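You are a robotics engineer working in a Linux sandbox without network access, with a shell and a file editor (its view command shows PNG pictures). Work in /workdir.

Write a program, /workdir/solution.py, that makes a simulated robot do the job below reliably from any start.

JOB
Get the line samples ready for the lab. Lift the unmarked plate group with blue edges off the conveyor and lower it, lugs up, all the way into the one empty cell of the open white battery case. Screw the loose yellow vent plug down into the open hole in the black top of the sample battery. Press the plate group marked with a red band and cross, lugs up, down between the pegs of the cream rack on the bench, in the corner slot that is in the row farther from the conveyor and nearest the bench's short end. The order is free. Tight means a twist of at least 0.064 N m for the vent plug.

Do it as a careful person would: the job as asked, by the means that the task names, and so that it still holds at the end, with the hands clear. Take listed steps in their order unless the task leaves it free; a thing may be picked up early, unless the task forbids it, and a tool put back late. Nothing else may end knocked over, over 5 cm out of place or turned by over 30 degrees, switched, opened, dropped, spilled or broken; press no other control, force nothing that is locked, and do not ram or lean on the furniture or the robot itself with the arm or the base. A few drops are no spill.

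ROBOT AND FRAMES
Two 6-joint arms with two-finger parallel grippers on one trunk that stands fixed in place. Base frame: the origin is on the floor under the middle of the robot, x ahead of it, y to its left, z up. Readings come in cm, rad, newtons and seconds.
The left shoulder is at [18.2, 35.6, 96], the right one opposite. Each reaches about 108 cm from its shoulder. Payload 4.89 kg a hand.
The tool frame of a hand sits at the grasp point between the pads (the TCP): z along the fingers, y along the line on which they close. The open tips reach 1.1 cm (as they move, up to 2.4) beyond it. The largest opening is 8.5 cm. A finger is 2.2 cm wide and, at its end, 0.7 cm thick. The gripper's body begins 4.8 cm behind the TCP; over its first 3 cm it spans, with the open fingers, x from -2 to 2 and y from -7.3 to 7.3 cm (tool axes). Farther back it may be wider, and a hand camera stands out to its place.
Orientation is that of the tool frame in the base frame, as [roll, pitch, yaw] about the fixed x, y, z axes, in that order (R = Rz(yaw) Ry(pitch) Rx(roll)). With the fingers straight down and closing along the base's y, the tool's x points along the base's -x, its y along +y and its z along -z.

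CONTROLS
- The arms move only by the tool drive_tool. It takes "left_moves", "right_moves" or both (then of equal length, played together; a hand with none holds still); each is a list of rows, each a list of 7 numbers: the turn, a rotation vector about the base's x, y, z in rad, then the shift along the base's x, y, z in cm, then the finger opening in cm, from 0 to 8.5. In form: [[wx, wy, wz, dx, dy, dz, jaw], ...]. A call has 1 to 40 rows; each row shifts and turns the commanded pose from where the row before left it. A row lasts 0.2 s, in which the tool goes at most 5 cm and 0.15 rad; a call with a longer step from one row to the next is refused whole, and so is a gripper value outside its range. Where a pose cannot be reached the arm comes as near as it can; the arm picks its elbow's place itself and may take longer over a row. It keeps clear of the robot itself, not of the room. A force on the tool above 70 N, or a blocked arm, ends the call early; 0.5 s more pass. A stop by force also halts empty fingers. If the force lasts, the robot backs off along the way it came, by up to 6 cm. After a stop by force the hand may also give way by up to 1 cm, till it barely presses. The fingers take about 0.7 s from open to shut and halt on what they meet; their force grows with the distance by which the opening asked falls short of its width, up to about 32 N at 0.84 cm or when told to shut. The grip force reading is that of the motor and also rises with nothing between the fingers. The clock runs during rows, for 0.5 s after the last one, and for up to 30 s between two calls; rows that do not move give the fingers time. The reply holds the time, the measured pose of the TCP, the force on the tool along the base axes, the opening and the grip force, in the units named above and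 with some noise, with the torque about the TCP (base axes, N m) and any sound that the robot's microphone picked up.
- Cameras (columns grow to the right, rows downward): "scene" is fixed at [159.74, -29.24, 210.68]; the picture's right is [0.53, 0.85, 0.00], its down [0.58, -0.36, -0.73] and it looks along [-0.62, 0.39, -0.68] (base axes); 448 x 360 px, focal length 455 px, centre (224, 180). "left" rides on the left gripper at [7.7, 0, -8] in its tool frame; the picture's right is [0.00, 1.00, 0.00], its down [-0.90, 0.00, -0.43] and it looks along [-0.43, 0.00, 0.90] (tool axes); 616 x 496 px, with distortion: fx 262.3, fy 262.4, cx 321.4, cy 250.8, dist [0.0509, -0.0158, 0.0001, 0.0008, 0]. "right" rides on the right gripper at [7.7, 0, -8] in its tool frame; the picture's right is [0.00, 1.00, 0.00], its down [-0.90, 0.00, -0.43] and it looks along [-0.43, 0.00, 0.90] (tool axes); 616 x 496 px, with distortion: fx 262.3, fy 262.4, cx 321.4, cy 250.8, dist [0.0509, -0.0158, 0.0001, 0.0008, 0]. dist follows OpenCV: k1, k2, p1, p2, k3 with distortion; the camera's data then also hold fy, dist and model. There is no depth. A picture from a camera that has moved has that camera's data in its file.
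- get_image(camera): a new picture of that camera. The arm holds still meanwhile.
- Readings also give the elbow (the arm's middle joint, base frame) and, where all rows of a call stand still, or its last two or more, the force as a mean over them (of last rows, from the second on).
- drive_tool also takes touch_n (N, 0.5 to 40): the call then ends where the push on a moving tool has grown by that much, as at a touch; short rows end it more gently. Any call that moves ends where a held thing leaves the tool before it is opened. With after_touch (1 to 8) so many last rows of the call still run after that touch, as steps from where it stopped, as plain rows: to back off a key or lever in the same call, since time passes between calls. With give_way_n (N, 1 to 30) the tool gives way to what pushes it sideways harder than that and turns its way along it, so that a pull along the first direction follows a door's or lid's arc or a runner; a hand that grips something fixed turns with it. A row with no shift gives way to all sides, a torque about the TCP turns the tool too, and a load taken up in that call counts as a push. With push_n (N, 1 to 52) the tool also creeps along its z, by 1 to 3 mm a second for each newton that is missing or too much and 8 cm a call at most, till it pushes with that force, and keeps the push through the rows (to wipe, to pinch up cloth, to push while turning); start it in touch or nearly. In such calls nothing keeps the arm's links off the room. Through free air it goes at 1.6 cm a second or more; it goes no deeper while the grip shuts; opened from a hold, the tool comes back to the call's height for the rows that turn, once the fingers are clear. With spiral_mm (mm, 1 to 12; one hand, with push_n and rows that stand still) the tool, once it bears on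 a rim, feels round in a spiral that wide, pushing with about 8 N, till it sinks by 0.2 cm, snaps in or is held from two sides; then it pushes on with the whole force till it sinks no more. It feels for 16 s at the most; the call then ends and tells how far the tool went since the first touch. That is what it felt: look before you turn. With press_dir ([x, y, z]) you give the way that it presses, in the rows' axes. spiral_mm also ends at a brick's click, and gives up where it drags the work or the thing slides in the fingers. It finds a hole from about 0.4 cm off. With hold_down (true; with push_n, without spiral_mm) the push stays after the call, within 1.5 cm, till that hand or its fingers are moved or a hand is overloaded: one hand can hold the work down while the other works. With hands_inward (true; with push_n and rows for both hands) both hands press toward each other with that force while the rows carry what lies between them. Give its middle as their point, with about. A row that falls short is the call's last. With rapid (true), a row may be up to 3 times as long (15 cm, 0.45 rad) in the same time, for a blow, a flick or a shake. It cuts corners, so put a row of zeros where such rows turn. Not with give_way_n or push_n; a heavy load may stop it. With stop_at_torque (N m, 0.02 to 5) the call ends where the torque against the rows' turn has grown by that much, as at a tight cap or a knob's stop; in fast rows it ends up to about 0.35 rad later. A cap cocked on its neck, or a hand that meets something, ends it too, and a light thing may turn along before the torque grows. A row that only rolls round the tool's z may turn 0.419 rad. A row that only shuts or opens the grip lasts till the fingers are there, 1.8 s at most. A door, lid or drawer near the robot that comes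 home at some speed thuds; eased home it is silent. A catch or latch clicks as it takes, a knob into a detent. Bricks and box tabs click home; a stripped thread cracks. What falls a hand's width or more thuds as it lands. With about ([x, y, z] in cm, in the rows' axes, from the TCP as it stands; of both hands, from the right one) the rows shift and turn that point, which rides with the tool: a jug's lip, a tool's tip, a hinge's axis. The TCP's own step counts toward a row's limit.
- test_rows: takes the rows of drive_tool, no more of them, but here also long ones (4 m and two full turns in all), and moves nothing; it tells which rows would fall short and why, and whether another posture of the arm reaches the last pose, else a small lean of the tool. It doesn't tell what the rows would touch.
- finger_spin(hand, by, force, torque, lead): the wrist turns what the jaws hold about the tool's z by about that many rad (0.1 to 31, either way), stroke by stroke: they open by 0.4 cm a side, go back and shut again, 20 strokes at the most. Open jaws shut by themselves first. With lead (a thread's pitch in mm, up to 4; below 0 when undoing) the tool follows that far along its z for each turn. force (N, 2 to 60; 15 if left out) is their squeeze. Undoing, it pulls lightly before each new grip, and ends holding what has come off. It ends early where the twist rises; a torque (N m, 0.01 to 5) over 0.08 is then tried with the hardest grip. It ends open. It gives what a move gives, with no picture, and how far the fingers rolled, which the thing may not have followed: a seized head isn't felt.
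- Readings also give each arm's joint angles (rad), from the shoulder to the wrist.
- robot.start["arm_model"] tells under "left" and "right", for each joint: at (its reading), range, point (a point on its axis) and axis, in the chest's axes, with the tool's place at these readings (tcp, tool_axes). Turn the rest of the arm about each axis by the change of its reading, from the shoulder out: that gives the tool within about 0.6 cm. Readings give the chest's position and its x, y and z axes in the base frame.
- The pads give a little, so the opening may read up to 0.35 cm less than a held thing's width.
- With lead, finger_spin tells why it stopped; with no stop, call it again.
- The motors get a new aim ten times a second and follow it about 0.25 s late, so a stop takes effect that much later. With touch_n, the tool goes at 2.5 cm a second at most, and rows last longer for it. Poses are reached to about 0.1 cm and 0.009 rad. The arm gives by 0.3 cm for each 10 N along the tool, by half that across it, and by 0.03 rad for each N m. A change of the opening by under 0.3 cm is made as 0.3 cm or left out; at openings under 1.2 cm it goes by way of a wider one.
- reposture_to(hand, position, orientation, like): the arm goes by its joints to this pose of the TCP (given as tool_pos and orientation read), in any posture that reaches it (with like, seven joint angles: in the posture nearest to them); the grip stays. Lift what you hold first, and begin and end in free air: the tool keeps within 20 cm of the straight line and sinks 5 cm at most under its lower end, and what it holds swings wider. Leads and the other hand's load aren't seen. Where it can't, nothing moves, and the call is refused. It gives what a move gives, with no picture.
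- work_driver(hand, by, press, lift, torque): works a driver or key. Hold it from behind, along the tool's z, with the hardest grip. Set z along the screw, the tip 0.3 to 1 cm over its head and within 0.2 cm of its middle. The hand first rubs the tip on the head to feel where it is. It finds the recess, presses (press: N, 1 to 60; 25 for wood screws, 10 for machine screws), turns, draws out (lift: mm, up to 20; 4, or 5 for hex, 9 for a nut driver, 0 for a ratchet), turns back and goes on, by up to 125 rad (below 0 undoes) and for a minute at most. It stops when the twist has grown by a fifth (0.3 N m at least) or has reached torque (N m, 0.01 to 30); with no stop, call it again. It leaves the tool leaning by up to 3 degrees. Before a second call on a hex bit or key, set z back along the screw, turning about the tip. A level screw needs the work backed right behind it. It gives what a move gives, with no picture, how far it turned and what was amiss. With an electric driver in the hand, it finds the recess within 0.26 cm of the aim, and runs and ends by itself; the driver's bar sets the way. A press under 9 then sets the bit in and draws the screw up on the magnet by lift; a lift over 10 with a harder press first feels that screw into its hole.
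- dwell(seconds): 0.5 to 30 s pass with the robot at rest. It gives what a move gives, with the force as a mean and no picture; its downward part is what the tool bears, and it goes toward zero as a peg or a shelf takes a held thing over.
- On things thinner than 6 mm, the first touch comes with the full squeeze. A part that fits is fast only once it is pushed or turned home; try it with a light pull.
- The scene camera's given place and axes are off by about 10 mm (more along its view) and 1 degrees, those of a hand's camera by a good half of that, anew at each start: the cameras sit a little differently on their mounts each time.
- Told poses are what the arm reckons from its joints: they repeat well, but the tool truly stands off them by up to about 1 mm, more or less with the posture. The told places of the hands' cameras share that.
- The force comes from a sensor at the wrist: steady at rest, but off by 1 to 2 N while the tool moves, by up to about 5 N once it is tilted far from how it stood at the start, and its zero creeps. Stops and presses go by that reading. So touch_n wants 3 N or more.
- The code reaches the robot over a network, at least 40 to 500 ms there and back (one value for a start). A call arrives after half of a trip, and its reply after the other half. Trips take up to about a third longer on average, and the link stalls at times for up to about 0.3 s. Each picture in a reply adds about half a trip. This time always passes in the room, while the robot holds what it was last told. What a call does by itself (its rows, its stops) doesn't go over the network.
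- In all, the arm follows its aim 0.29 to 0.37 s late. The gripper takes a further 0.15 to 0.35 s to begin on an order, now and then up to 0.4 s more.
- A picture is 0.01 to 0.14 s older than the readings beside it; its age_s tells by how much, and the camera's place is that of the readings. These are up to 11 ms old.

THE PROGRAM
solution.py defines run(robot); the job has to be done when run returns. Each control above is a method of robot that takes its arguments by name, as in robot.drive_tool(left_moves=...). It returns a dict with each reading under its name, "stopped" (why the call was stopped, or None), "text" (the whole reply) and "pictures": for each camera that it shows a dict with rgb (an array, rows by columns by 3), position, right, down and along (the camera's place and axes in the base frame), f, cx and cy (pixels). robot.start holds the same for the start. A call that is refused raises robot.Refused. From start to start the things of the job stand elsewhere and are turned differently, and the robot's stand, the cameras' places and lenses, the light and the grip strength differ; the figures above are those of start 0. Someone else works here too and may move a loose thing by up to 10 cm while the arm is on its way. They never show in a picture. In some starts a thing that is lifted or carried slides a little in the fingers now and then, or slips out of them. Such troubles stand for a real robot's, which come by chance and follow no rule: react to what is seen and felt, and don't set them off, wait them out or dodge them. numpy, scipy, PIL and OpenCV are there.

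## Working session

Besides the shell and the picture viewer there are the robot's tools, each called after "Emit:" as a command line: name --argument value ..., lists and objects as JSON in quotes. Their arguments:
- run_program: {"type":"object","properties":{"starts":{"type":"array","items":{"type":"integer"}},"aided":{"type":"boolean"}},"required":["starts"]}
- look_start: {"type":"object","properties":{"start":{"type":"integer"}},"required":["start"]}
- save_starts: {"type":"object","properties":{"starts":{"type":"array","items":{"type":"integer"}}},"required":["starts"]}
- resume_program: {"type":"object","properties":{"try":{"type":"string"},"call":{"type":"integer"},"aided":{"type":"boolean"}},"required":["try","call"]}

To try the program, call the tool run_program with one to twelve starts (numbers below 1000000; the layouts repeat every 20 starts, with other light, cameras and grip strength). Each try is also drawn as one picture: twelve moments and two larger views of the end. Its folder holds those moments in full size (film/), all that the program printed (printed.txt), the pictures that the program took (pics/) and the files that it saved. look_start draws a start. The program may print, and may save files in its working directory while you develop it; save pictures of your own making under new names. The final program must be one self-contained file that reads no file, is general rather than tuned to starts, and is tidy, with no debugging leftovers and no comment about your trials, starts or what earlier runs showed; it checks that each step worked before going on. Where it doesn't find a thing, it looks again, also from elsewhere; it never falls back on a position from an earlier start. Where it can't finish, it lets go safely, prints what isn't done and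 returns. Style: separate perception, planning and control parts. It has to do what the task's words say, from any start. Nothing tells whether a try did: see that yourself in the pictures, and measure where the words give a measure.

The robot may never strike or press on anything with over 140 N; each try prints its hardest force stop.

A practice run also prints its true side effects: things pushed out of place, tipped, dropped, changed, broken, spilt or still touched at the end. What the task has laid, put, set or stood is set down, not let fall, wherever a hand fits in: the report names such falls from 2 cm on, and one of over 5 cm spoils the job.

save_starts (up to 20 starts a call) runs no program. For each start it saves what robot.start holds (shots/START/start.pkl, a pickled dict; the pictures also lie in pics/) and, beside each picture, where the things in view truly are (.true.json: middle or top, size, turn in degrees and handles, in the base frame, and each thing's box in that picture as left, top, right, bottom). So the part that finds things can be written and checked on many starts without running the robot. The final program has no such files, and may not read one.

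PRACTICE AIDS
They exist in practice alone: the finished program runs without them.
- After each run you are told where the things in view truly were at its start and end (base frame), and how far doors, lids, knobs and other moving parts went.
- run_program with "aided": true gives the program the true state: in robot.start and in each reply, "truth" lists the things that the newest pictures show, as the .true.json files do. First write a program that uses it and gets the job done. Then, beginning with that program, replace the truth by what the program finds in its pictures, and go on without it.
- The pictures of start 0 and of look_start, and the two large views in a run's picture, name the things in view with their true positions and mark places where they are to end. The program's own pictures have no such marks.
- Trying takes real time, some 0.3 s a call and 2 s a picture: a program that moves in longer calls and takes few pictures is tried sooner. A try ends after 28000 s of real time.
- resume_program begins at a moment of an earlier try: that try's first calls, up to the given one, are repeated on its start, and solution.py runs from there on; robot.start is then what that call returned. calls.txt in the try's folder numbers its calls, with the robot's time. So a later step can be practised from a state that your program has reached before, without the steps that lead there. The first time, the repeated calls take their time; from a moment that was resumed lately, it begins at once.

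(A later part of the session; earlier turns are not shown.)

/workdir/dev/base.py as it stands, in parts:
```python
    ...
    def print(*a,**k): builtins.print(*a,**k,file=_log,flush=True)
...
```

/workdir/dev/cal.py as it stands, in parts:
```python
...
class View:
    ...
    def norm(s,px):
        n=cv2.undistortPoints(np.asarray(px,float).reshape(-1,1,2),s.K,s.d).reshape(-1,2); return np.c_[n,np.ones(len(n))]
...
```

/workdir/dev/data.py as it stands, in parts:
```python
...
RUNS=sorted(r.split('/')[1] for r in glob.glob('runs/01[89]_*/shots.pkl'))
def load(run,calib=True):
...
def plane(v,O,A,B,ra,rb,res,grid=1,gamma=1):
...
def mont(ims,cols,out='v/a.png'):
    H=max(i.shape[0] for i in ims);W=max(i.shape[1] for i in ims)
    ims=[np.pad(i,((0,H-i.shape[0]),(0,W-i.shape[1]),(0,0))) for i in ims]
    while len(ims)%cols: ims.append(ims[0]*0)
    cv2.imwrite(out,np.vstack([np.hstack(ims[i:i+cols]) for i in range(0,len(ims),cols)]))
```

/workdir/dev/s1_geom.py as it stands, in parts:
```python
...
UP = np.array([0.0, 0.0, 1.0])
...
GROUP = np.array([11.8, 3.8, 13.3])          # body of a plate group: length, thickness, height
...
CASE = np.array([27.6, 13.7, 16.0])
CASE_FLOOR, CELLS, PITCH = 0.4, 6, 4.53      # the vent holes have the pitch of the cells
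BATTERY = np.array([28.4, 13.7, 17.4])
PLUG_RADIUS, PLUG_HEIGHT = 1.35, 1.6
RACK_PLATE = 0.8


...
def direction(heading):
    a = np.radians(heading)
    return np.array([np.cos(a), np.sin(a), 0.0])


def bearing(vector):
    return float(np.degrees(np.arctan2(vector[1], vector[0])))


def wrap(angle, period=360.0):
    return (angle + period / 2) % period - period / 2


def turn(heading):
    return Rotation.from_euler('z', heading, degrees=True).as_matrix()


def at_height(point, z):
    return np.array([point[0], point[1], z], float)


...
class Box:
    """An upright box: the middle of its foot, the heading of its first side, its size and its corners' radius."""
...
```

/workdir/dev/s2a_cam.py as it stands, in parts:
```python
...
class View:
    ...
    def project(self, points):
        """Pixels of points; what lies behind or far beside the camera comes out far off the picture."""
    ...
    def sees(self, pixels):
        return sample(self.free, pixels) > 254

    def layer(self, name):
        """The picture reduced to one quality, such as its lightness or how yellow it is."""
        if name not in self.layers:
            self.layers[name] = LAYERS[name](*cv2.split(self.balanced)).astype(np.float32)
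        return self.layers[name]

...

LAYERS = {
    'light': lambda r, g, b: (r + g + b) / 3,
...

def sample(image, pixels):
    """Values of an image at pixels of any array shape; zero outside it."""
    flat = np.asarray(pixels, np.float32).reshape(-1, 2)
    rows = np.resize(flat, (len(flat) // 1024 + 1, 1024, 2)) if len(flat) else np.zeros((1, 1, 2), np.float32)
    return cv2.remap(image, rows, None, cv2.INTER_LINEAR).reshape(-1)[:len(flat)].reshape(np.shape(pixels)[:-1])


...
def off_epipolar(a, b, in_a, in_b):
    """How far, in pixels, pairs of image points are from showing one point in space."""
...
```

View /workdir/v/a.png

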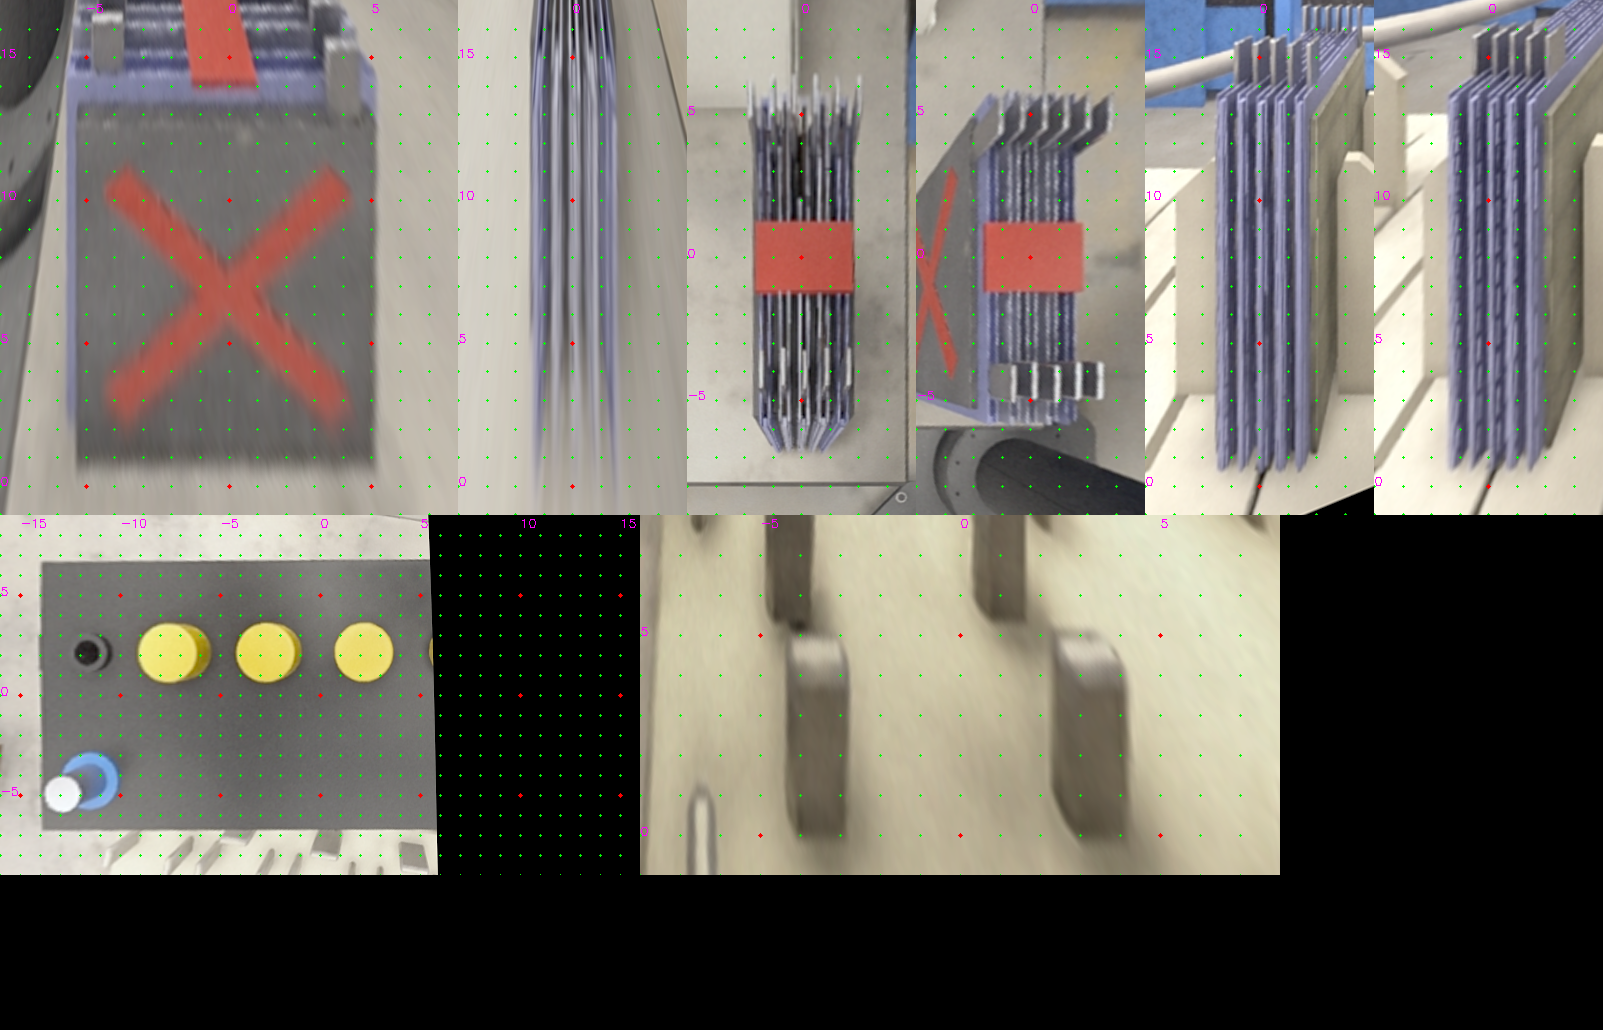

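```bash
cd /workdir; python - <<'E'
s=open('dev/s2a_cam.py').read()
a=s.index("LAYERS = {"); b=s.index("def sample(")
s=s[:a]+'''def relief(image, operation, width):
    return cv2.morphologyEx(image, operation, cv2.getStructuringElement(cv2.MORPH_ELLIPSE, (width, width)))


LAYERS = {
    'light': lambda r, g, b: (r + g + b) / 3,
    'dark': lambda r, g, b: 1 - (r + g + b) / 3,
    'black': lambda r, g, b: np.clip((0.55 - np.maximum(np.maximum(r, g), b)) / 0.15, 0, 1),
    'light lines': lambda r, g, b: np.clip(relief((r + g + b) / 3, cv2.MORPH_TOPHAT, 9) / 0.15, 0, 1),
    'dark spots': lambda r, g, b: np.clip(relief((r + g + b) / 3, cv2.MORPH_BLACKHAT, 25) / 0.25, 0, 1),
    'yellow': lambda r, g, b: np.clip(2.5 * (np.minimum(r, 1.15 * g) - b - 2 * np.maximum(0.75 * r - g, 0)) / (r + 0.1) - 0.4, 0, 1),
    'red': lambda r, g, b: np.clip(2.5 * (r - np.maximum(g, b) - np.maximum(g - b, 0)) / (r + 0.1) - 0.2, 0, 1),
    'violet': lambda r, g, b: np.clip(5 * (b - g - 2 * np.maximum(g - r - 0.03 * b, 0)) / (b + 0.15), 0, 1),
}


'''+s[b:]
s=s.rstrip('\n')+'''

    def level_below(self, highest):
        """The height that most of the shared features have, within a table's range below `highest`."""
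        heights = []
        for a, b, in_a, in_b, _ in self.pairs:
            ray_a, ray_b = in_a @ a.axes.T, in_b @ b.axes.T
            normal = np.cross(ray_a, ray_b)
            reach = (np.cross(b.place - a.place, ray_b) * normal).sum(1) / (normal ** 2).sum(1)
            sure = (np.abs(off_epipolar(a, b, in_a, in_b)) < 0.8) & (np.linalg.norm(normal, axis=1) > 0.25)
            heights += list((a.place[2] + reach * ray_a[:, 2])[sure])
        heights = np.array([z for z in heights if highest - 30 < z < highest])
        if len(heights) < 20:
            return None
        level = heights[(np.abs(heights[:, None] - heights) < 0.3).sum(1).argmax()]
        return float(np.median(heights[np.abs(heights - level) < 0.4]))


'''
open('dev/s2a_cam.py','w').write(s)
E
cat > dev/s2b_fit.py <<'E'
# ======================================================================================================
# Perception: finding things from above, and fitting their edges
# ======================================================================================================

class Ground:
    """A patch of the room seen from above, onto which the pictures are laid at a given height."""
    CELL = 0.25

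    def __init__(self, views, low=(15, -80), high=(135, 90)):
        self.views, self.low = views, np.array(low, float)
        self.grid = np.stack(np.meshgrid(*(np.arange(a, b, self.CELL) for a, b in zip(low, high))), -1)

    def evidence(self, layer, *levels):
        """How well the pictures agree that a quality is there; what few pictures see counts for less."""
        total, count = np.zeros((2, *self.grid.shape[:2]), np.float32)
        for view, z in itertools.product(self.views, levels):
            points = np.dstack([self.grid, np.full(self.grid.shape[:2], z)])
            pixels = view.project(points)
            seen = view.sees(pixels) & (np.linalg.norm(points - view.place, axis=-1) < 75)
            total += seen * np.sqrt(sample(view.layer(layer), pixels).clip(0))
            count += seen
        return (total / (count + 0.3 * len(levels))) ** 2

    def stencil(self, patches, heading, radius):
        """Patches (x, y, length, width, weight) as a kernel; each weight is spread over its patch."""
        n = int(radius / self.CELL) + 1
        local = np.stack(np.meshgrid(*[np.arange(-n, n + 1) * self.CELL] * 2), -1) @ turn(heading)[:2, :2]
        kernel = np.zeros(local.shape[:2], np.float32)
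        for x, y, length, width, weight in patches:
            inside = np.clip((np.array([length, width]) / 2 - np.abs(local - [x, y])) / self.CELL + 0.5, 0, 1).prod(-1)
            kernel += weight * inside / inside.sum()
        return kernel

    def search(self, clues, headings, count=3, apart=3.0):
        """The best places (score, point, heading) for clues, which are pairs of an evidence map and patches."""
        radius = max(np.hypot(abs(x) + a / 2, abs(y) + b / 2) for _, patches in clues for x, y, a, b, _ in patches)
        best, angle = np.full((2, *self.grid.shape[:2]), -9.0)
        for heading in headings:
            score = sum(cv2.filter2D(image, -1, self.stencil(patches, heading, radius), borderType=cv2.BORDER_CONSTANT)
                        for image, patches in clues)
            angle[score > best] = heading
            best = np.maximum(best, score)
        places = []
        for _ in range(count):
            peak = np.unravel_index(best.argmax(), best.shape)
            places.append((float(best[peak]), self.grid[peak], float(angle[peak])))
            best[np.linalg.norm(self.grid - self.grid[peak], axis=-1) < apart] = -9.0
        return places


@dataclass
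class Edges:
    """Sample points on edges of a thing, in its own frame, that show as a step or a line in one layer."""
    layer: str
    points: np.ndarray
    tangents: np.ndarray
    inward: np.ndarray      # toward the side where the layer is high
    faces: np.ndarray       # the normals of both faces at an outline; twice the same one for a painted edge
    line_width: float = 0.0


def edges(layer, segments, spacing=0.5, line_width=0.0):
    """Edges from segments (start, end, inward, first face, second face)."""
    rows = []
    for a, b, *rest in (np.array(segment, float) for segment in segments):
        count = max(1, int(np.linalg.norm(b - a) / spacing))
        rows += [[a + (b - a) * (k + 0.5) / count, (b - a) / np.linalg.norm(b - a), *rest] for k in range(count)]
    rows = np.array(rows)
    return Edges(layer, rows[:, 0], rows[:, 1], rows[:, 2], rows[:, 3:], line_width)


def box_outline(low, high, keep=lambda first, second: True):
    """The twelve edges of a box, or those whose two faces `keep` accepts."""
    corners, unit, segments = np.array([low, high], float), np.eye(3), []
    for run, first, second in itertools.product(range(3), (0, 1), (0, 1)):
        i, j = (run + 1) % 3, (run + 2) % 3
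        a, b = corners.copy()
        a[i] = b[i] = corners[first, i]
        a[j] = b[j] = corners[second, j]
        faces = (2 * first - 1) * unit[i], (2 * second - 1) * unit[j]
        if keep(*faces):
            segments.append((a, b, -faces[0] - faces[1], *faces))
    return segments


def painted(corners, normal):
    """The edges of a convex patch on a face."""
    corners = np.array(corners, float)
    return [(a, b, corners.mean(0) - (a + b) / 2, normal, normal) for a, b in zip(corners, np.roll(corners, -1, 0))]


def rectangle(length, width, z):
    return [(x * length / 2, y * width / 2, z) for x, y in ((-1, -1), (1, -1), (1, 1), (-1, 1))]


def cylinder_outline(x, y, radius, height, foot=0.0):
    segments = []
    for angle, (z, cap) in itertools.product(range(0, 360, 15), ((foot, -UP), (foot + height, UP))):
        out, across = direction(angle), 0.1 * direction(angle + 90)
        middle = np.array([x, y, z]) + radius * out
        segments.append((middle - across, middle + across, -out - cap, out, cap))
    return segments


@dataclass
class Fit:
    point: np.ndarray
    axes: np.ndarray
    score: float            # near 1 where the edges that should show do so, near 0 where none does
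    samples: int

    def box(self, size):
        return Box(self.point, bearing(self.axes[:, 0]), size)


def nudged(point, axes, step):
    """A pose after a step (x, y, z, and turns about x, y, z in degrees) in its own frame."""
    return point + axes @ step[:3], axes @ Rotation.from_rotvec(step[3:], degrees=True).as_matrix()


PROFILE = np.linspace(-1, 1, 81)


def probe(view, part, point, axes, spans, screens):
    """Edge strength across each visible sample, and how far along that profile a step of the pose moves it."""
    world = point + part.points @ axes.T
    toward = view.place - world
    distance = np.linalg.norm(toward, axis=1)
    facing = np.einsum('nkj,nj->nk', part.faces @ axes.T, toward) / distance[:, None]
    flat = (part.faces[:, 0] == part.faces[:, 1]).all(1)
    pixels = view.project(world)
    shown = np.where(flat, facing[:, 0] > 0.25, facing[:, 0] * facing[:, 1] < 0) & view.sees(pixels) & (distance < 70)
    for screen in screens:
        sight = world[:, None] + toward[:, None] * np.linspace(0.04, 0.9, 16)[:, None]
        shown &= screen.distance(sight.reshape(-1, 3)).reshape(len(world), -1).min(1) > 0
    if not shown.any():
        return None
    local, world, pixels, scale = part.points[shown], world[shown], pixels[shown], view.lens[0, 0] / distance[shown]
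    run = view.project(world + 0.05 * part.tangents[shown] @ axes.T) - pixels
    run /= np.linalg.norm(run, axis=1, keepdims=True) + 1e-9
    across = run[:, ::-1] * [1, -1]
    across *= np.sign(((view.project(world + 0.05 * part.inward[shown] @ axes.T) - pixels) * across).sum(1))[:, None]
    moves = np.zeros((len(world), 6))
    for k in np.flatnonzero(spans):
        moved, turned = nudged(point, axes, 0.01 * np.eye(6)[k])
        moves[:, k] = ((view.project(moved + local @ turned.T) - pixels) * across).sum(1) / 0.01
    extent = np.maximum(np.abs(moves) @ spans, 4.0)
    blur = np.maximum(np.maximum(extent / 14, 1.0), 0.04 * scale)

    def values(offset):
        centres = pixels[:, None] + (PROFILE * extent[:, None] + offset[:, None])[..., None] * across[:, None]
        spread = (0.12 * scale).clip(1.0, 4.0)[:, None, None] * run[:, None]
        return sum(sample(view.layer(part.layer), centres + k * spread) for k in (-1, 0, 1)) / 3

    if part.line_width:
        half = np.maximum(part.line_width * scale, 1.5 * blur)
        strength = values(0 * half) - (values(half) + values(-half)) / 2
    else:
        strength = (values(blur) - values(-blur) + values(0.5 * blur) - values(-0.5 * blur)) / 1.5
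    strength = strength.clip(0) * view.sees(pixels[:, None] + (PROFILE * extent[:, None])[..., None] * across[:, None])
    strength /= strength.max(1, keepdims=True) + 0.04
    return strength, moves / extent[:, None], np.sqrt(scale / 10).clip(0.5, 1.3)


def fit_edges(views, model, point, axes, spans, screens=(), finest=0.04):
    """Moves a model, by up to about `spans`, to where its edges agree best with the pictures."""
    spans = np.array(spans, float)
    free = np.flatnonzero(spans)
    ticks = np.linspace(-1, 1, 9 if len(free) < 4 else 7)
    steps = np.zeros((len(ticks) ** len(free), 6))
    steps[:, free] = list(itertools.product(ticks, repeat=len(free)))
    while True:
        found = [p for p in (probe(view, part, point, axes, spans, screens) for view in views for part in model) if p]
        if not found:
            return Fit(point, axes, 0.0, 0)
        strength, moves, weight = (np.concatenate(column) for column in zip(*found))
        index = ((moves * spans).astype(np.float32) @ steps.T.astype(np.float32) * 40 + 40.5).astype(np.intp)
        scores = weight @ np.take_along_axis(strength, index, 1) / weight.sum() - 0.002 * (steps ** 2).sum(1)
        point, axes = nudged(point, axes, steps[scores.argmax()] * spans)
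        if spans[:3].max() < 4 * finest:
            return Fit(point, axes, float(scores.max()), len(weight))
        spans = spans * 0.5


E
cat > dev/s2c_things.py <<'E'
# ======================================================================================================
# Perception: the things of the job
# ======================================================================================================

CELL_X = (np.arange(CELLS) - (CELLS - 1) / 2) * PITCH
VENT_Y = 2.27
SLOTS = [(x, y) for x in (-10.25, 10.25) for y in (-11.25, -3.75, 3.75, 11.25)]
PEGS = [(x + a, y + b, 1.4, 0.6) for x, y in SLOTS for a in (-3.5, 3.5) for b in (-2.45, 2.45)] + [
    (x + a, y, 0.6, 2.2) for x, y in SLOTS for a in (-6.5, 6.5)]


def upright(first, second):
    return first[2] == second[2] == 0


SEPARATORS = box_outline((-5.85, -1.55, 0), (5.85, 1.55, GROUP[2]), lambda a, b: a[0] or b[0] or a[2] + b[2] > 0)
PLATES = box_outline((-5.35, -1.72, 0), (5.35, 1.72, 12.3), lambda a, b: (a[1] or b[1]) and a[2] + b[2] <= 0)
CROSSES = [((-4 * s, 1.75 * y, 2.2), (4 * s, 1.75 * y, 10.2), UP, (0, y, 0), (0, y, 0)) for s in (-1, 1) for y in (-1, 1)]
BLUE_GROUP_MODEL = [edges('violet', SEPARATORS, 0.4)]
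RED_GROUP_MODEL = [edges('violet', SEPARATORS, 0.8), edges('dark', PLATES, 0.8), edges('red', CROSSES, 1.0, 0.9),
                   edges('red', painted(rectangle(2.5, 3.5, GROUP[2] + 0.05), UP), 0.2)]
RIM = painted(rectangle(CASE[0] - 0.3, CASE[1] - 0.3, CASE[2]), UP) + [
    ((x, -6.5, CASE[2]), (x, 6.5, CASE[2]), (1, 0, 0), UP, UP) for x in CELL_X[1:] - PITCH / 2]
CASE_MODEL = [edges('light', RIM, 0.6, 0.3)]
RACK_MODEL = [edges('dark', [side for x, y, a, b in PEGS for side in box_outline(
    (x - a / 2, y - b / 2, RACK_PLATE + 0.2), (x + a / 2, y + b / 2, RACK_PLATE + 3.6), upright)], 1.6)]
PLUG_MODEL = [edges('yellow', cylinder_outline(0, 0, PLUG_RADIUS, PLUG_HEIGHT))]


def battery_model(vents):
    return [edges('dark', box_outline((-14, -6.7, BATTERY[2] - 1.8), (14, 6.7, BATTERY[2]), lambda a, b: a[2] + b[2] > 0), 1.0),
            edges('yellow', [s for x in vents for s in cylinder_outline(x, VENT_Y, PLUG_RADIUS, PLUG_HEIGHT, BATTERY[2])])]


def best_fit(views, model, places, z, spans, screens=()):
    fits = [fit_edges(views, model, at_height(point, z), turn(heading), spans, screens) for _, point, heading in places]
    return max(fits, key=lambda fit: fit.score * min(1.0, fit.samples / 40))


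def search_red_group(ground, level):
    band = [(0, 0, 2.3, 3.2, 1.0), (-3, 0, 2, 3, -0.5), (3, 0, 2, 3, -0.5)]
    body = [(-3, 0, 3, 3, 0.5), (3, 0, 3, 3, 0.5), (0, -3.2, 10, 1.5, -0.5), (0, 3.2, 10, 1.5, -0.5)]
    top = level + GROUP[2]
    return ground.search([(ground.evidence('red', top), band), (ground.evidence('violet', top), body)], range(0, 180, 10))


def search_blue_group(ground, level):
    body = [(0, 0, 11.5, 3, 1.0), (0, -3.2, 11, 2, -0.4), (0, 3.2, 11, 2, -0.4), (-8, 0, 3, 3, -0.2), (8, 0, 3, 3, -0.2)]
    top = level + GROUP[2]
    return ground.search([(ground.evidence('violet', top - 0.3), body), (ground.evidence('red', top), [(0, 0, 3, 3, -2.0)])],
                         range(0, 180, 10), count=4)


def search_case(ground, level):
    lines = [(x, 0, 0.5, 13, 0.1) for x in np.r_[CELL_X - PITCH / 2, CELL_X[-1] + PITCH / 2]]
    lines += [(0, y, 27, 0.5, 0.2) for y in (-6.7, 6.7)] + [(0, y, 27, 0.6, -0.2) for y in (-7.5, -5.9, 5.9, 7.5)]
    lines += [(x, 0, 0.6, 13, -0.15) for x in (-14.4, 14.4)]
    return ground.search([(ground.evidence('light lines', level + CASE[2]), lines)], range(0, 180, 3))


def search_rack(ground, level):
    pegs = [(x, y, a + 0.3, b + 0.3, 1 / len(PEGS)) for x, y, a, b in PEGS] + [(0, 0, *RACK[:2], -1.0)]
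    return ground.search([(ground.evidence('dark spots', level + 1.5, level + 3), pegs)], range(0, 180, 3))


def search_plug(ground, level):
    disc = [(0, 0, 2, 2, 1.0)] + [(x, y, 1.5, 1.5, -0.25) for x, y in ((3, 0), (-3, 0), (0, 3), (0, -3))]
    return ground.search([(ground.evidence('yellow', level + PLUG_HEIGHT / 2), disc)], [0])


def search_battery(ground, level):
    row = [(x, VENT_Y, 2, 2, 0.2) for x in CELL_X]
    lid = [(0, -2.5, 19, 5, 0.4), (0, 5.2, 26, 2, 0.2), (-13, 0, 1.6, 5, 0.2), (13, 0, 1.6, 5, 0.2),
           (0, 8.5, 26, 2, -0.2), (0, -8.5, 26, 2, -0.2), (-16, 0, 3, 12, -0.2), (16, 0, 3, 12, -0.2)]
    top = level + BATTERY[2]
    return ground.search([(ground.evidence('yellow', top + 1.0), row), (ground.evidence('black', top), lid)], range(0, 360, 4))


E
python - <<'E'
s=open('/workdir/dev/s1_geom.py').read()
s=s.replace("RACK_PLATE = 0.8\n","RACK, RACK_PLATE = np.array([36.4, 31.2, 5.6]), 0.8\n")
open('/workdir/dev/s1_geom.py','w').write(s)
E
cat > dev/t10.py <<'E'
exec(open('dev/data.py').read())
def err(p,h,box,per=180):
    d=(at_height(p,box.foot[2])-box.foot)@turn(box.heading); return '(%5.2f %5.2f %4.1f)'%(d[0],d[1],wrap(h-box.heading,per))
for r in RUNS:
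    W,T=load(r,'survey'); T['rack']=Box(T['slot']+10.25*U-11.25*V-.8*UP,45,RACK); T['plug']=Box(at_height(T['plugs'][0],90),0,RACK)
    R=[v for n,v in W['right'].items() if n[0]=='s']; L=[v for n,v in W['left'].items() if n[0]=='s']
    print(r)
    for name,f,vs,z in (('red',search_red_group,R,90),('plug',search_plug,R,90),('bat',search_battery,R,90),('rack',search_rack,R,90),('case',search_case,L,90),('blue',search_blue_group,L,92)):
        t=time.time(); P=f(Ground(vs),z); print('  %-5s'%name,' '.join('%.2f'%p[0] for p in P),err(P[0][1],P[0][2],T[name],360 if name=='bat' else 180),'%.1fs'%(time.time()-t))
E
python dev/t10.py
```

```text
018_start7
  red   1.43 0.52 0.40 ( 0.11 -0.11  5.0) 1.2s
  plug  0.61 0.49 0.38 (33.25 -38.00  0.0) 0.4s
  bat   0.67 0.47 0.46 (-1.35 -0.37 -2.0) 3.7s
  rack  0.34 0.27 0.25 (-0.21  0.15  0.0) 4.9s
  case  0.36 0.33 0.30 (-0.07 -0.35  0.0) 1.8s
  blue  0.49 0.36 0.33 0.31 (-0.95 -0.25  5.0) 1.2s
018_start8
  red   1.19 0.44 0.39 (-0.07  0.07  5.0) 1.1s
  plug  0.86 0.28 0.22 (-0.15  0.15  0.0) 0.3s
  bat   1.69 1.39 1.35 (-0.30  0.01 -2.0) 3.6s
  rack  0.39 0.32 0.28 (-0.03  0.18  0.0) 4.8s
  case  0.47 0.39 0.36 ( 0.07 -0.35  0.0) 1.9s
  blue  0.42 0.41 0.36 0.34 (-4.67  0.14 -5.0) 1.2s
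019_start0
  red   1.41 0.46 0.40 ( 0.14 -0.21  5.0) 1.1s
  plug  0.71 0.16 0.15 (-0.15 -0.35  0.0) 0.3s
  bat   1.17 1.08 0.90 ( 0.70  0.57  0.0) 3.7s
  rack  0.32 0.26 0.23 ( 0.07 -0.06  0.0) 5.0s
  case  0.46 0.39 0.37 (-0.21 -0.28  0.0) 2.0s
  blue  0.42 0.39 0.34 0.33 (-5.98  0.39 -15.0) 1.3s
019_start13
  red   1.37 0.45 0.36 (-0.00 -0.21  5.0) 1.1s
  plug  0.54 0.19 0.18 (-0.15 -0.10  0.0) 0.3s
  bat   1.36 1.12 1.04 ( 0.25  0.47  3.0) 4.0s
  rack  0.42 0.34 0.30 ( 0.14  0.01  0.0) 5.0s
  case  0.41 0.35 0.33 (-0.18 -0.11  0.0) 1.9s
  blue  0.46 0.41 0.39 0.33 (-1.20 -0.14  5.0) 1.3s
019_start15
  red   1.46 0.41 0.41 ( 0.04 -0.04  5.0) 1.2s
  plug  0.84 0.28 0.23 (-0.15  0.00  0.0) 0.3s
  bat   1.56 1.29 1.19 (-0.01 -0.11 -2.0) 4.0s
  rack  0.37 0.28 0.26 ( 0.14  0.01  0.0) 5.2s
  case  0.50 0.43 0.40 (-0.07 -0.21  0.0) 1.9s
  blue  0.47 0.41 0.35 0.35 (-0.78 -0.07  5.0) 1.3s
019_start2
  red   1.49 0.52 0.40 ( 0.11 -0.04  5.0) 1.2s
  plug  0.81 0.48 0.47 ( 0.10  0.00  0.0) 0.4s
  bat   1.23 1.05 1.02 (-0.54 -0.21  0.0) 4.1s
  rack  0.42 0.34 0.31 (-0.03 -0.17  0.0) 5.5s
  case  0.41 0.35 0.34 (-0.25 -0.11  0.0) 2.1s
  blue  0.48 0.42 0.35 0.34 (-1.13 -0.07  5.0) 1.3s
019_start3
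  red   1.19 0.49 0.47 ( 0.07  0.07  5.0) 1.2s
  plug  0.83 0.24 0.19 (-0.15  0.15  0.0) 0.4s
  bat   1.59 1.29 1.20 (-0.23 -0.11 -1.0) 4.4s
  rack  0.41 0.33 0.31 ( 0.32  0.18  0.0) 5.3s
  case  0.49 0.42 0.40 (-0.04 -0.11  0.0) 2.0s
  blue  0.42 0.40 0.39 0.30 (-4.14 -0.04 -5.0) 1.3s
019_start9
  red   1.46 0.39 0.37 (-0.00 -0.07  5.0) 1.2s
  plug  0.58 0.26 0.25 (-0.25  0.00  0.0) 0.4s
  bat   1.43 1.13 1.04 ( 0.76  0.06  0.0) 4.4s
  rack  0.41 0.33 0.28 ( 0.14  0.15  0.0) 5.7s
  case  0.43 0.34 0.34 ( 0.07 -0.21  0.0) 2.0s
  blue  0.47 0.36 0.33 0.32 (-0.78 -0.07  5.0) 1.3s
```

```bash
cd /workdir; cat > dev/t11.py <<'E'
exec(open('dev/data.py').read())
import sys
def err(f,box,per=180):
    d=(f.point-box.foot)@turn(box.heading); return '(%5.2f %5.2f %5.2f %4.1f) %.2f/%-4d'%(*d,wrap(bearing(f.axes[:,0])-box.heading,per),f.score,f.samples)
out={}
for r in RUNS:
    W,T=load(r); T['rack']=Box(T['slot']+10.25*U-11.25*V-.8*UP,45,RACK); T['plug']=Box(at_height(T['plugs'][0],90),0,RACK)
    R=[v for n,v in W['right'].items() if n[0]=='s']; L=[v for n,v in W['left'].items() if n[0]=='s']
    rng=np.random.default_rng(0)
    for name,model,hand,z in (('red',RED_GROUP_MODEL,'right',90),('plug',PLUG_MODEL,'right',90),('bat',battery_model(CELL_X[1:]),'right',90),('rack',RACK_MODEL,'right',90),('case',CASE_MODEL,'left',90),('blue',BLUE_GROUP_MODEL,'left',92),('case',CASE_MODEL,'right',90)):
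        if len(sys.argv)>1 and name not in sys.argv: continue
        B=T[name]; S=[v for n,v in W[hand].items() if n[0]=='s']; C=[v for n,v in W[hand].items() if n.startswith(name)]
        p=B.foot+np.r_[rng.uniform(-.7,.7,2),0]; a=turn(B.heading+rng.uniform(-3,3)*(name!='plug')); yaw=0 if name=='plug' else 5; t=time.time()
        scr=[T[k] for k in('bat','case') if k!=name]
        f1=fit_edges(S,model,p,a,[1.2,1.2,0,0,0,yaw],scr); f2=fit_edges(C[-1:],model,p,a,[1.2,1.2,0,0,0,yaw],scr); f3=fit_edges(S+C,model,f1.point,f1.axes,[.4,.4,.4,0,0,yaw/3],scr)
        f4=fit_edges(C[-1:],model,p+[5,3,0],a,[1.2,1.2,0,0,0,yaw],scr)
        out.setdefault((name,hand),[]).append('%s S%s one%s all%s wrong %.2f %.1fs'%(r[9:].rjust(2),err(f1,B),err(f2,B),err(f3,B),f4.score,time.time()-t))
for k in out: print(k); print('\n'.join(out[k]))
E
python dev/t11.py
```

```text
('red', 'right')
 7 S( 0.03 -0.06  0.00 -0.3) 0.77/615  one( 0.04  0.01  0.00 -0.3) 0.64/154  all( 0.03 -0.03  0.03 -0.4) 0.73/931  wrong 0.16 0.9s
 8 S(-0.11  0.05  0.00 -0.3) 0.71/516  one(-0.11  0.05  0.00  0.1) 0.58/154  all(-0.15  0.02  0.07 -0.3) 0.67/839  wrong 0.13 0.7s
 0 S( 0.03 -0.18  0.00 -0.1) 0.75/695  one(-0.00 -0.03  0.00  0.2) 0.62/154  all( 0.03 -0.08 -0.10 -0.5) 0.70/1014 wrong 0.12 0.7s
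13 S( 0.03 -0.11  0.00 -0.1) 0.76/669  one(-0.04  0.01  0.00 -0.7) 0.70/154  all( 0.03 -0.04 -0.07 -0.5) 0.72/985  wrong 0.20 0.7s
15 S(-0.00 -0.03  0.00  0.2) 0.76/615  one(-0.00  0.01  0.00  0.5) 0.60/154  all(-0.00 -0.03  0.03  0.1) 0.70/932  wrong 0.18 0.5s
 2 S( 0.07 -0.11  0.00 -0.4) 0.74/634  one( 0.11 -0.04  0.00 -0.3) 0.63/154  all( 0.04 -0.07  0.07 -0.1) 0.68/946  wrong 0.18 0.5s
 3 S( 0.03  0.01  0.00 -0.1) 0.74/539  one(-0.02  0.09  0.00 -0.3) 0.65/154  all( 0.00  0.08 -0.03 -0.2) 0.69/851  wrong 0.14 0.5s
 9 S(-0.00  0.09  0.00 -0.1) 0.75/601  one(-0.00  0.09  0.00  0.1) 0.65/154  all(-0.00  0.09 -0.03  0.0) 0.72/918  wrong 0.14 0.5s
('plug', 'right')
 7 S(-0.04 -0.05  0.00  0.0) 0.81/120  one(-0.04 -0.05  0.00  0.0) 0.92/24   all(-0.01 -0.02 -0.10  0.0) 0.84/144  wrong 0.00 0.2s
 8 S(-0.15  0.03  0.00  0.0) 0.93/102  one(-0.11 -0.01  0.00  0.0) 0.93/24   all(-0.15  0.00  0.05  0.0) 0.92/126  wrong 0.00 0.2s
 0 S( 0.07 -0.09  0.00  0.0) 0.85/96   one( 0.04 -0.05  0.00  0.0) 0.83/24   all( 0.15  0.04 -0.32  0.0) 0.88/120  wrong 0.00 0.1s
13 S( 0.04 -0.05  0.00  0.0) 0.86/96   one(-0.00 -0.05  0.00  0.0) 0.90/24   all( 0.06  0.00 -0.20  0.0) 0.88/120  wrong 0.00 0.1s
15 S(-0.00  0.10  0.00  0.0) 0.90/96   one(-0.04  0.06  0.00  0.0) 0.84/24   all( 0.05  0.15 -0.28  0.0) 0.90/120  wrong 0.00 0.1s
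 2 S( 0.07 -0.01  0.00  0.0) 0.91/96   one( 0.04  0.03  0.00  0.0) 0.93/24   all( 0.07  0.04 -0.08  0.0) 0.91/120  wrong 0.00 0.1s
 3 S(-0.04  0.14  0.00  0.0) 0.88/96   one(-0.08  0.10  0.00  0.0) 0.85/24   all(-0.04  0.19 -0.22  0.0) 0.89/120  wrong 0.00 0.1s
 9 S(-0.15  0.06  0.00  0.0) 0.79/96   one(-0.11  0.03  0.00  0.0) 0.86/24   all(-0.05  0.09 -0.33  0.0) 0.83/120  wrong 0.00 0.1s
('bat', 'right')
 7 S( 0.00  0.06  0.00 -0.2) 0.72/97   one(-0.04 -0.09  0.00 -0.5) 0.60/175  all(-0.07 -0.07  0.13 -0.5) 0.65/452  wrong 0.07 0.4s
 8 S(-0.14 -0.10  0.00  0.4) 0.57/906  one(-0.25 -0.10  0.00  0.4) 0.54/193  all(-0.20 -0.03  0.13  0.1) 0.58/1287 wrong 0.10 0.7s
 0 S(-0.05  0.06  0.00 -0.1) 0.63/743  one(-0.12  0.10  0.00 -0.1) 0.66/174  all(-0.08  0.03 -0.07 -0.1) 0.64/1050 wrong 0.05 0.6s
13 S( 0.09 -0.10  0.00  0.4) 0.56/805  one(-0.10 -0.03  0.00  0.3) 0.60/188  all(-0.04 -0.03  0.07  0.4) 0.58/1163 wrong 0.04 0.4s
15 S(-0.09 -0.07  0.00 -0.5) 0.61/876  one(-0.05  0.01  0.00 -0.4) 0.58/131  all(-0.09 -0.10  0.07 -0.4) 0.62/1209 wrong 0.04 0.4s
 2 S( 0.07 -0.02  0.00 -0.1) 0.60/335  one( 0.07 -0.10  0.00 -0.4) 0.59/172  all(-0.04 -0.15  0.13 -0.2) 0.62/691  wrong 0.07 0.5s
 3 S(-0.01  0.16  0.00 -0.5) 0.58/823  one(-0.13  0.12  0.00 -0.2) 0.59/202  all(-0.11  0.16  0.10 -0.5) 0.59/1217 wrong 0.04 0.5s
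 9 S( 0.07 -0.01  0.00 -0.1) 0.58/731  one(-0.01 -0.01  0.00  0.1) 0.68/172  all( 0.00 -0.01 -0.03  0.1) 0.60/1026 wrong 0.05 0.4s
('rack', 'right')
 7 S(-0.06  0.12  0.00  0.1) 0.69/438  one(-0.01  0.02  0.00 -0.0) 0.48/162  all( 0.00  0.08  0.00  0.1) 0.58/768  wrong 0.27 0.5s
 8 S(-0.03  0.14  0.00 -0.0) 0.70/447  one(-0.03  0.12  0.00 -0.0) 0.48/162  all(-0.03  0.14  0.00  0.1) 0.59/770  wrong 0.24 0.5s
 0 S( 0.07 -0.16  0.00 -0.0) 0.75/248  one( 0.07 -0.12  0.00 -0.0) 0.61/175  all( 0.07 -0.10  0.00  0.1) 0.60/590  wrong 0.31 0.4s
13 S( 0.11 -0.05  0.00 -0.0) 0.71/465  one( 0.03 -0.01  0.00 -0.2) 0.50/160  all( 0.04  0.02  0.00  0.1) 0.59/787  wrong 0.25 0.4s
15 S( 0.09  0.06  0.00 -0.0) 0.71/401  one( 0.03  0.02  0.00 -0.0) 0.58/163  all( 0.05  0.06  0.00  0.1) 0.61/733  wrong 0.28 0.3s
 2 S( 0.07 -0.11  0.00 -0.0) 0.68/484  one( 0.03 -0.09  0.00  0.1) 0.45/163  all( 0.04 -0.08  0.00 -0.0) 0.55/810  wrong 0.28 0.4s
 3 S( 0.23  0.18  0.00 -0.0) 0.73/441  one( 0.20  0.25  0.00  0.3) 0.55/161  all( 0.13  0.24  0.00  0.3) 0.62/764  wrong 0.27 0.3s
 9 S( 0.01  0.14  0.00  0.1) 0.73/455  one( 0.03  0.08  0.00 -0.0) 0.60/173  all( 0.04  0.10  0.00  0.1) 0.64/793  wrong 0.30 0.3s
('case', 'left')
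 7 S(-0.00 -0.52  0.00 -0.0) 0.55/842  one(-0.10  0.38  0.00 -0.2) 0.58/209  all(-0.04 -0.48  0.03 -0.0) 0.55/1290 wrong 0.48 0.8s
 8 S( 0.09  0.35  0.00 -0.0) 0.66/955  one( 0.01  0.35  0.00 -0.0) 0.70/202  all( 0.05  0.39  0.10 -0.0) 0.70/1395 wrong 0.60 0.7s
 0 S(-0.14  0.38  0.00 -0.2) 0.61/1028 one(-0.14  0.38  0.00 -0.0) 0.66/211  all(-0.17  0.45  0.13 -0.0) 0.64/1477 wrong 0.55 0.6s
13 S(-0.02  0.38  0.00 -0.0) 0.61/961  one(-0.02  0.38  0.00 -0.2) 0.66/203  all(-0.06  0.45  0.13 -0.0) 0.64/1399 wrong 0.53 0.5s
15 S(-0.00 -0.44  0.00 -0.0) 0.68/842  one(-0.02  0.38  0.00 -0.0) 0.69/202  all(-0.04 -0.44  0.07 -0.0) 0.69/1282 wrong 0.57 0.4s
 2 S(-0.28 -0.38  0.00 -0.2) 0.66/876  one(-0.25  0.38  0.00 -0.2) 0.68/197  all(-0.28 -0.38  0.07 -0.2) 0.68/1315 wrong 0.49 0.5s
 3 S( 0.01  0.46  0.00 -0.0) 0.59/992  one( 0.01  0.42  0.00 -0.0) 0.60/210  all(-0.02  0.53  0.23 -0.0) 0.66/1438 wrong 0.49 0.5s
 9 S( 0.07 -0.40  0.00 -0.0) 0.67/791  one( 0.09  0.35  0.00 -0.0) 0.69/202  all( 0.07 -0.43  0.03 -0.0) 0.68/1231 wrong 0.61 0.4s
('blue', 'left')
 7 S( 0.31 -0.37  0.00 -0.5) 0.59/218  one( 0.12 -0.41  0.00 -1.0) 0.56/109  all( 0.15 -0.47  0.00 -1.5) 0.56/436  wrong 0.35 0.3s
 8 S(-0.15 -0.03  0.00 -1.5) 0.63/238  one(-0.67 -0.03  0.00 -0.2) 0.71/138  all(-0.11 -0.00  0.43 -0.1) 0.69/482  wrong 0.36 0.3s
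 0 S( 0.34 -0.29  0.00 -0.7) 0.71/184  one(-0.74 -0.18  0.00 -1.6) 0.65/138  all(-0.29 -0.12  0.43 -1.0) 0.61/433  wrong 0.41 0.2s
13 S( 0.34 -0.18  0.00  0.2) 0.71/205  one(-0.30  0.01  0.00  0.1) 0.73/138  all(-0.09 -0.02  0.27 -0.2) 0.67/451  wrong 0.38 0.2s
15 S( 0.38 -0.18  0.00 -0.4) 0.63/211  one(-0.56  0.15  0.00  1.7) 0.68/138  all(-0.19  0.02  0.43  0.3) 0.60/459  wrong 0.56 0.2s
 2 S( 0.01 -0.11  0.00 -0.4) 0.61/217  one(-0.56 -0.03  0.00  0.6) 0.72/127  all(-0.16 -0.07  0.10  0.0) 0.60/458  wrong 0.52 0.2s
 3 S(-0.19 -0.04  0.00 -1.5) 0.61/239  one(-0.78  0.08  0.00  0.4) 0.72/138  all(-0.15 -0.04  0.53 -0.9) 0.69/484  wrong 0.50 0.2s
 9 S( 0.49 -0.30  0.00 -0.5) 0.58/218  one( 0.75 -0.62  0.00 -1.9) 0.46/109  all( 0.23 -0.16  0.30 -0.3) 0.53/436  wrong 0.32 0.2s
('case', 'right')
 7 S(-0.19 -0.48  0.00  0.1) 0.51/386  one(-0.12 -0.44  0.00 -0.0) 0.69/207  all(-0.03 -0.44 -0.13 -0.0) 0.60/596  wrong 0.60 0.3s
 8 S(-0.11  0.35  0.00 -0.2) 0.64/374  one(-0.04  0.45  0.00  0.1) 0.69/209  all( 0.03  0.38 -0.17 -0.2) 0.67/583  wrong 0.62 0.2s
 0 S(-0.31  0.20  0.00 -0.2) 0.51/316  one(-0.11  0.46  0.00 -0.2) 0.57/207  all( 0.09  0.30 -0.40 -0.0) 0.65/521  wrong 0.54 0.2s
13 S(-0.20  0.27  0.00 -0.2) 0.61/401  one(-0.15  0.46  0.00 -0.0) 0.59/209  all(-0.03  0.34 -0.20 -0.0) 0.65/609  wrong 0.53 0.2s
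15 S(-0.11  0.44  0.00 -0.0) 0.67/484  one(-0.08  0.55  0.00 -0.0) 0.78/207  all(-0.04  0.51 -0.07 -0.0) 0.70/691  wrong 0.58 0.3s
 2 S(-0.15 -0.59  0.00 -0.0) 0.62/328  one(-0.04 -0.45  0.00 -0.0) 0.71/205  all( 0.08 -0.42 -0.20 -0.0) 0.67/533  wrong 0.61 0.2s
 3 S(-0.03  0.52  0.00 -0.0) 0.67/355  one(-0.01  0.59  0.00  0.1) 0.66/207  all( 0.03  0.55 -0.10  0.1) 0.68/560  wrong 0.55 0.2s
 9 S(-0.15 -0.44  0.00 -0.0) 0.62/384  one(-0.11  0.46  0.00 -0.2) 0.58/205  all( 0.01 -0.41 -0.20 -0.0) 0.68/590  wrong 0.51 0.2s
```

```bash
cd /workdir; cat > dev/t12.py <<'E'
exec(open('dev/data.py').read())
D=[load(r) for r in RUNS[1:7]]
def case(p):
    l,w,pitch,lw=p
    return [edges('light',painted(rectangle(2*l,2*w,16),UP)+[((x*pitch,-6,16),(x*pitch,6,16),(1,0,0),UP,UP) for x in range(-2,3)],0.8,lw)]
def sep(p):
    return [edges('violet',box_outline((-p[0],-p[1],p[2]),(p[0],p[1],p[3]),lambda a,b:a[0] or b[0] or a[2]+b[2]>0),.6)]
def plates(p):
    return [edges('dark',box_outline((-p[0],-p[1],p[2]),(p[0],p[1],12.3),lambda a,b:(a[1] or b[1]) and a[2]+b[2]<=0),.8)]
def band(p): return [edges('red',painted(rectangle(p[0],p[1],p[2]),UP),.3)]
def cross(p): return [edges('red',[((-p[0]*s,p[1]*y,p[2]-p[3]),(p[0]*s,p[1]*y,p[2]+p[3]),UP,(0,y,0),(0,y,0)) for s in(-1,1) for y in(-1,1)],1,.9)]
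def plug(p): return [edges('yellow',cylinder_outline(0,0,p[0],p[1]-p[2],p[2]))]
def lid(p): return [edges('dark',box_outline((-p[0],-p[1],15.6),(p[0],p[1],p[2]),lambda a,b:a[2]+b[2]>0),1.)]
def row(p): return [edges('yellow',[s for k in range(1,6) for s in cylinder_outline((k-2.5)*p[0],p[1],p[2],p[3]-p[4],p[4])])]
def opt(name,f,p,hand,pre):
    p=np.array(p,float); items=[]
    for W,T in D:
        T['plug']=Box(at_height(T['plugs'][0],90),0,RACK)
        for nm,hd,pr in zip(name,hand,pre): items.append(([v for n,v in W[hd].items() if n.startswith(pr)],T[nm]))
    def sc(p):
        m=f(p); return np.mean([fit_edges(v,m,B.foot,turn(B.heading),[.15,.15,0,0,0,0]).score for v,B in items])
    best=sc(p)
    for st in (.2,.1,.05):
        for rep in range(2):
            for i in range(len(p)):
                for sg in (1,-1):
                    while True:
                        q=p.copy(); q[i]+=sg*st*(.2 if (f is case and i==2) or (f is row and i==0) else 1); s=sc(q)
                        if s<=best+1e-4: break
                        p,best=q,s
    print(f.__name__,name,p.round(3),round(best,3),flush=True)
opt(['case'],case,[13.65,6.3,4.53,.3],['left'],[('case',)])
opt(['blue'],sep,[5.85,1.55,0,13.3],['left'],[('blue',)])
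opt(['red'],sep,[5.85,1.55,0,13.3],['right'],[('red','s2')])
opt(['red'],plates,[5.35,1.72,0],['right'],[('red','s2','s5')])
opt(['red'],band,[2.5,3.5,13.35],['right'],[('red','s2','s5')])
opt(['red'],cross,[4,1.75,6.2,4],['right'],[('red','s2','s5')])
opt(['plug'],plug,[1.35,1.6,0],['right'],[('plug','s2','s5','red')])
opt(['bat'],lid,[14,6.7,17.4],['right'],[('bat','s3')])
opt(['bat'],row,[4.53,2.27,1.35,19,17.4],['right'],[('bat','s3')])
E
time python dev/t12.py
```

```text
case ['case'] [13.7   6.3   4.55  0.95] 0.862
sep ['blue'] [ 5.95  1.6   0.35 13.45] 0.701
sep ['red'] [ 5.9   1.55  0.6  13.2 ] 0.67
plates ['red'] [5.35 1.92 0.05] 0.641
band ['red'] [ 2.5  3.5 13.3] 0.808
cross ['red'] [4.   1.85 6.   4.05] 0.866
plug ['plug'] [1.35 1.4  0.  ] 0.885
lid ['bat'] [14.1  6.8 17.3] 0.734
row ['bat'] [ 4.54  2.27  1.4  19.05 17.3 ] 0.767
real	0m22.603s
user	0m21.987s
sys	0m0.796s
```

```bash
cd /workdir; cat > dev/t9.py <<'E'
exec(open('dev/data.py').read())
W,T=load('019_start9'); R=W['right']; L=W['left']; c=T['case']
ims=[plane(L['case0'],c.top,U,V,(-15,15),(-8,8),.03,gamma=1.3)]
ims.append(np.hstack([(np.dstack([L[n].layer('violet')]*3)*255).astype(np.uint8)[:420,150:480] for n in('blue0','blue1')]+[(np.dstack([R['red1'].layer('violet')]*3)*255).astype(np.uint8)[:420,150:480]]))
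mont(ims,1)
E
python dev/t9.py
```

```text
(no output)
```

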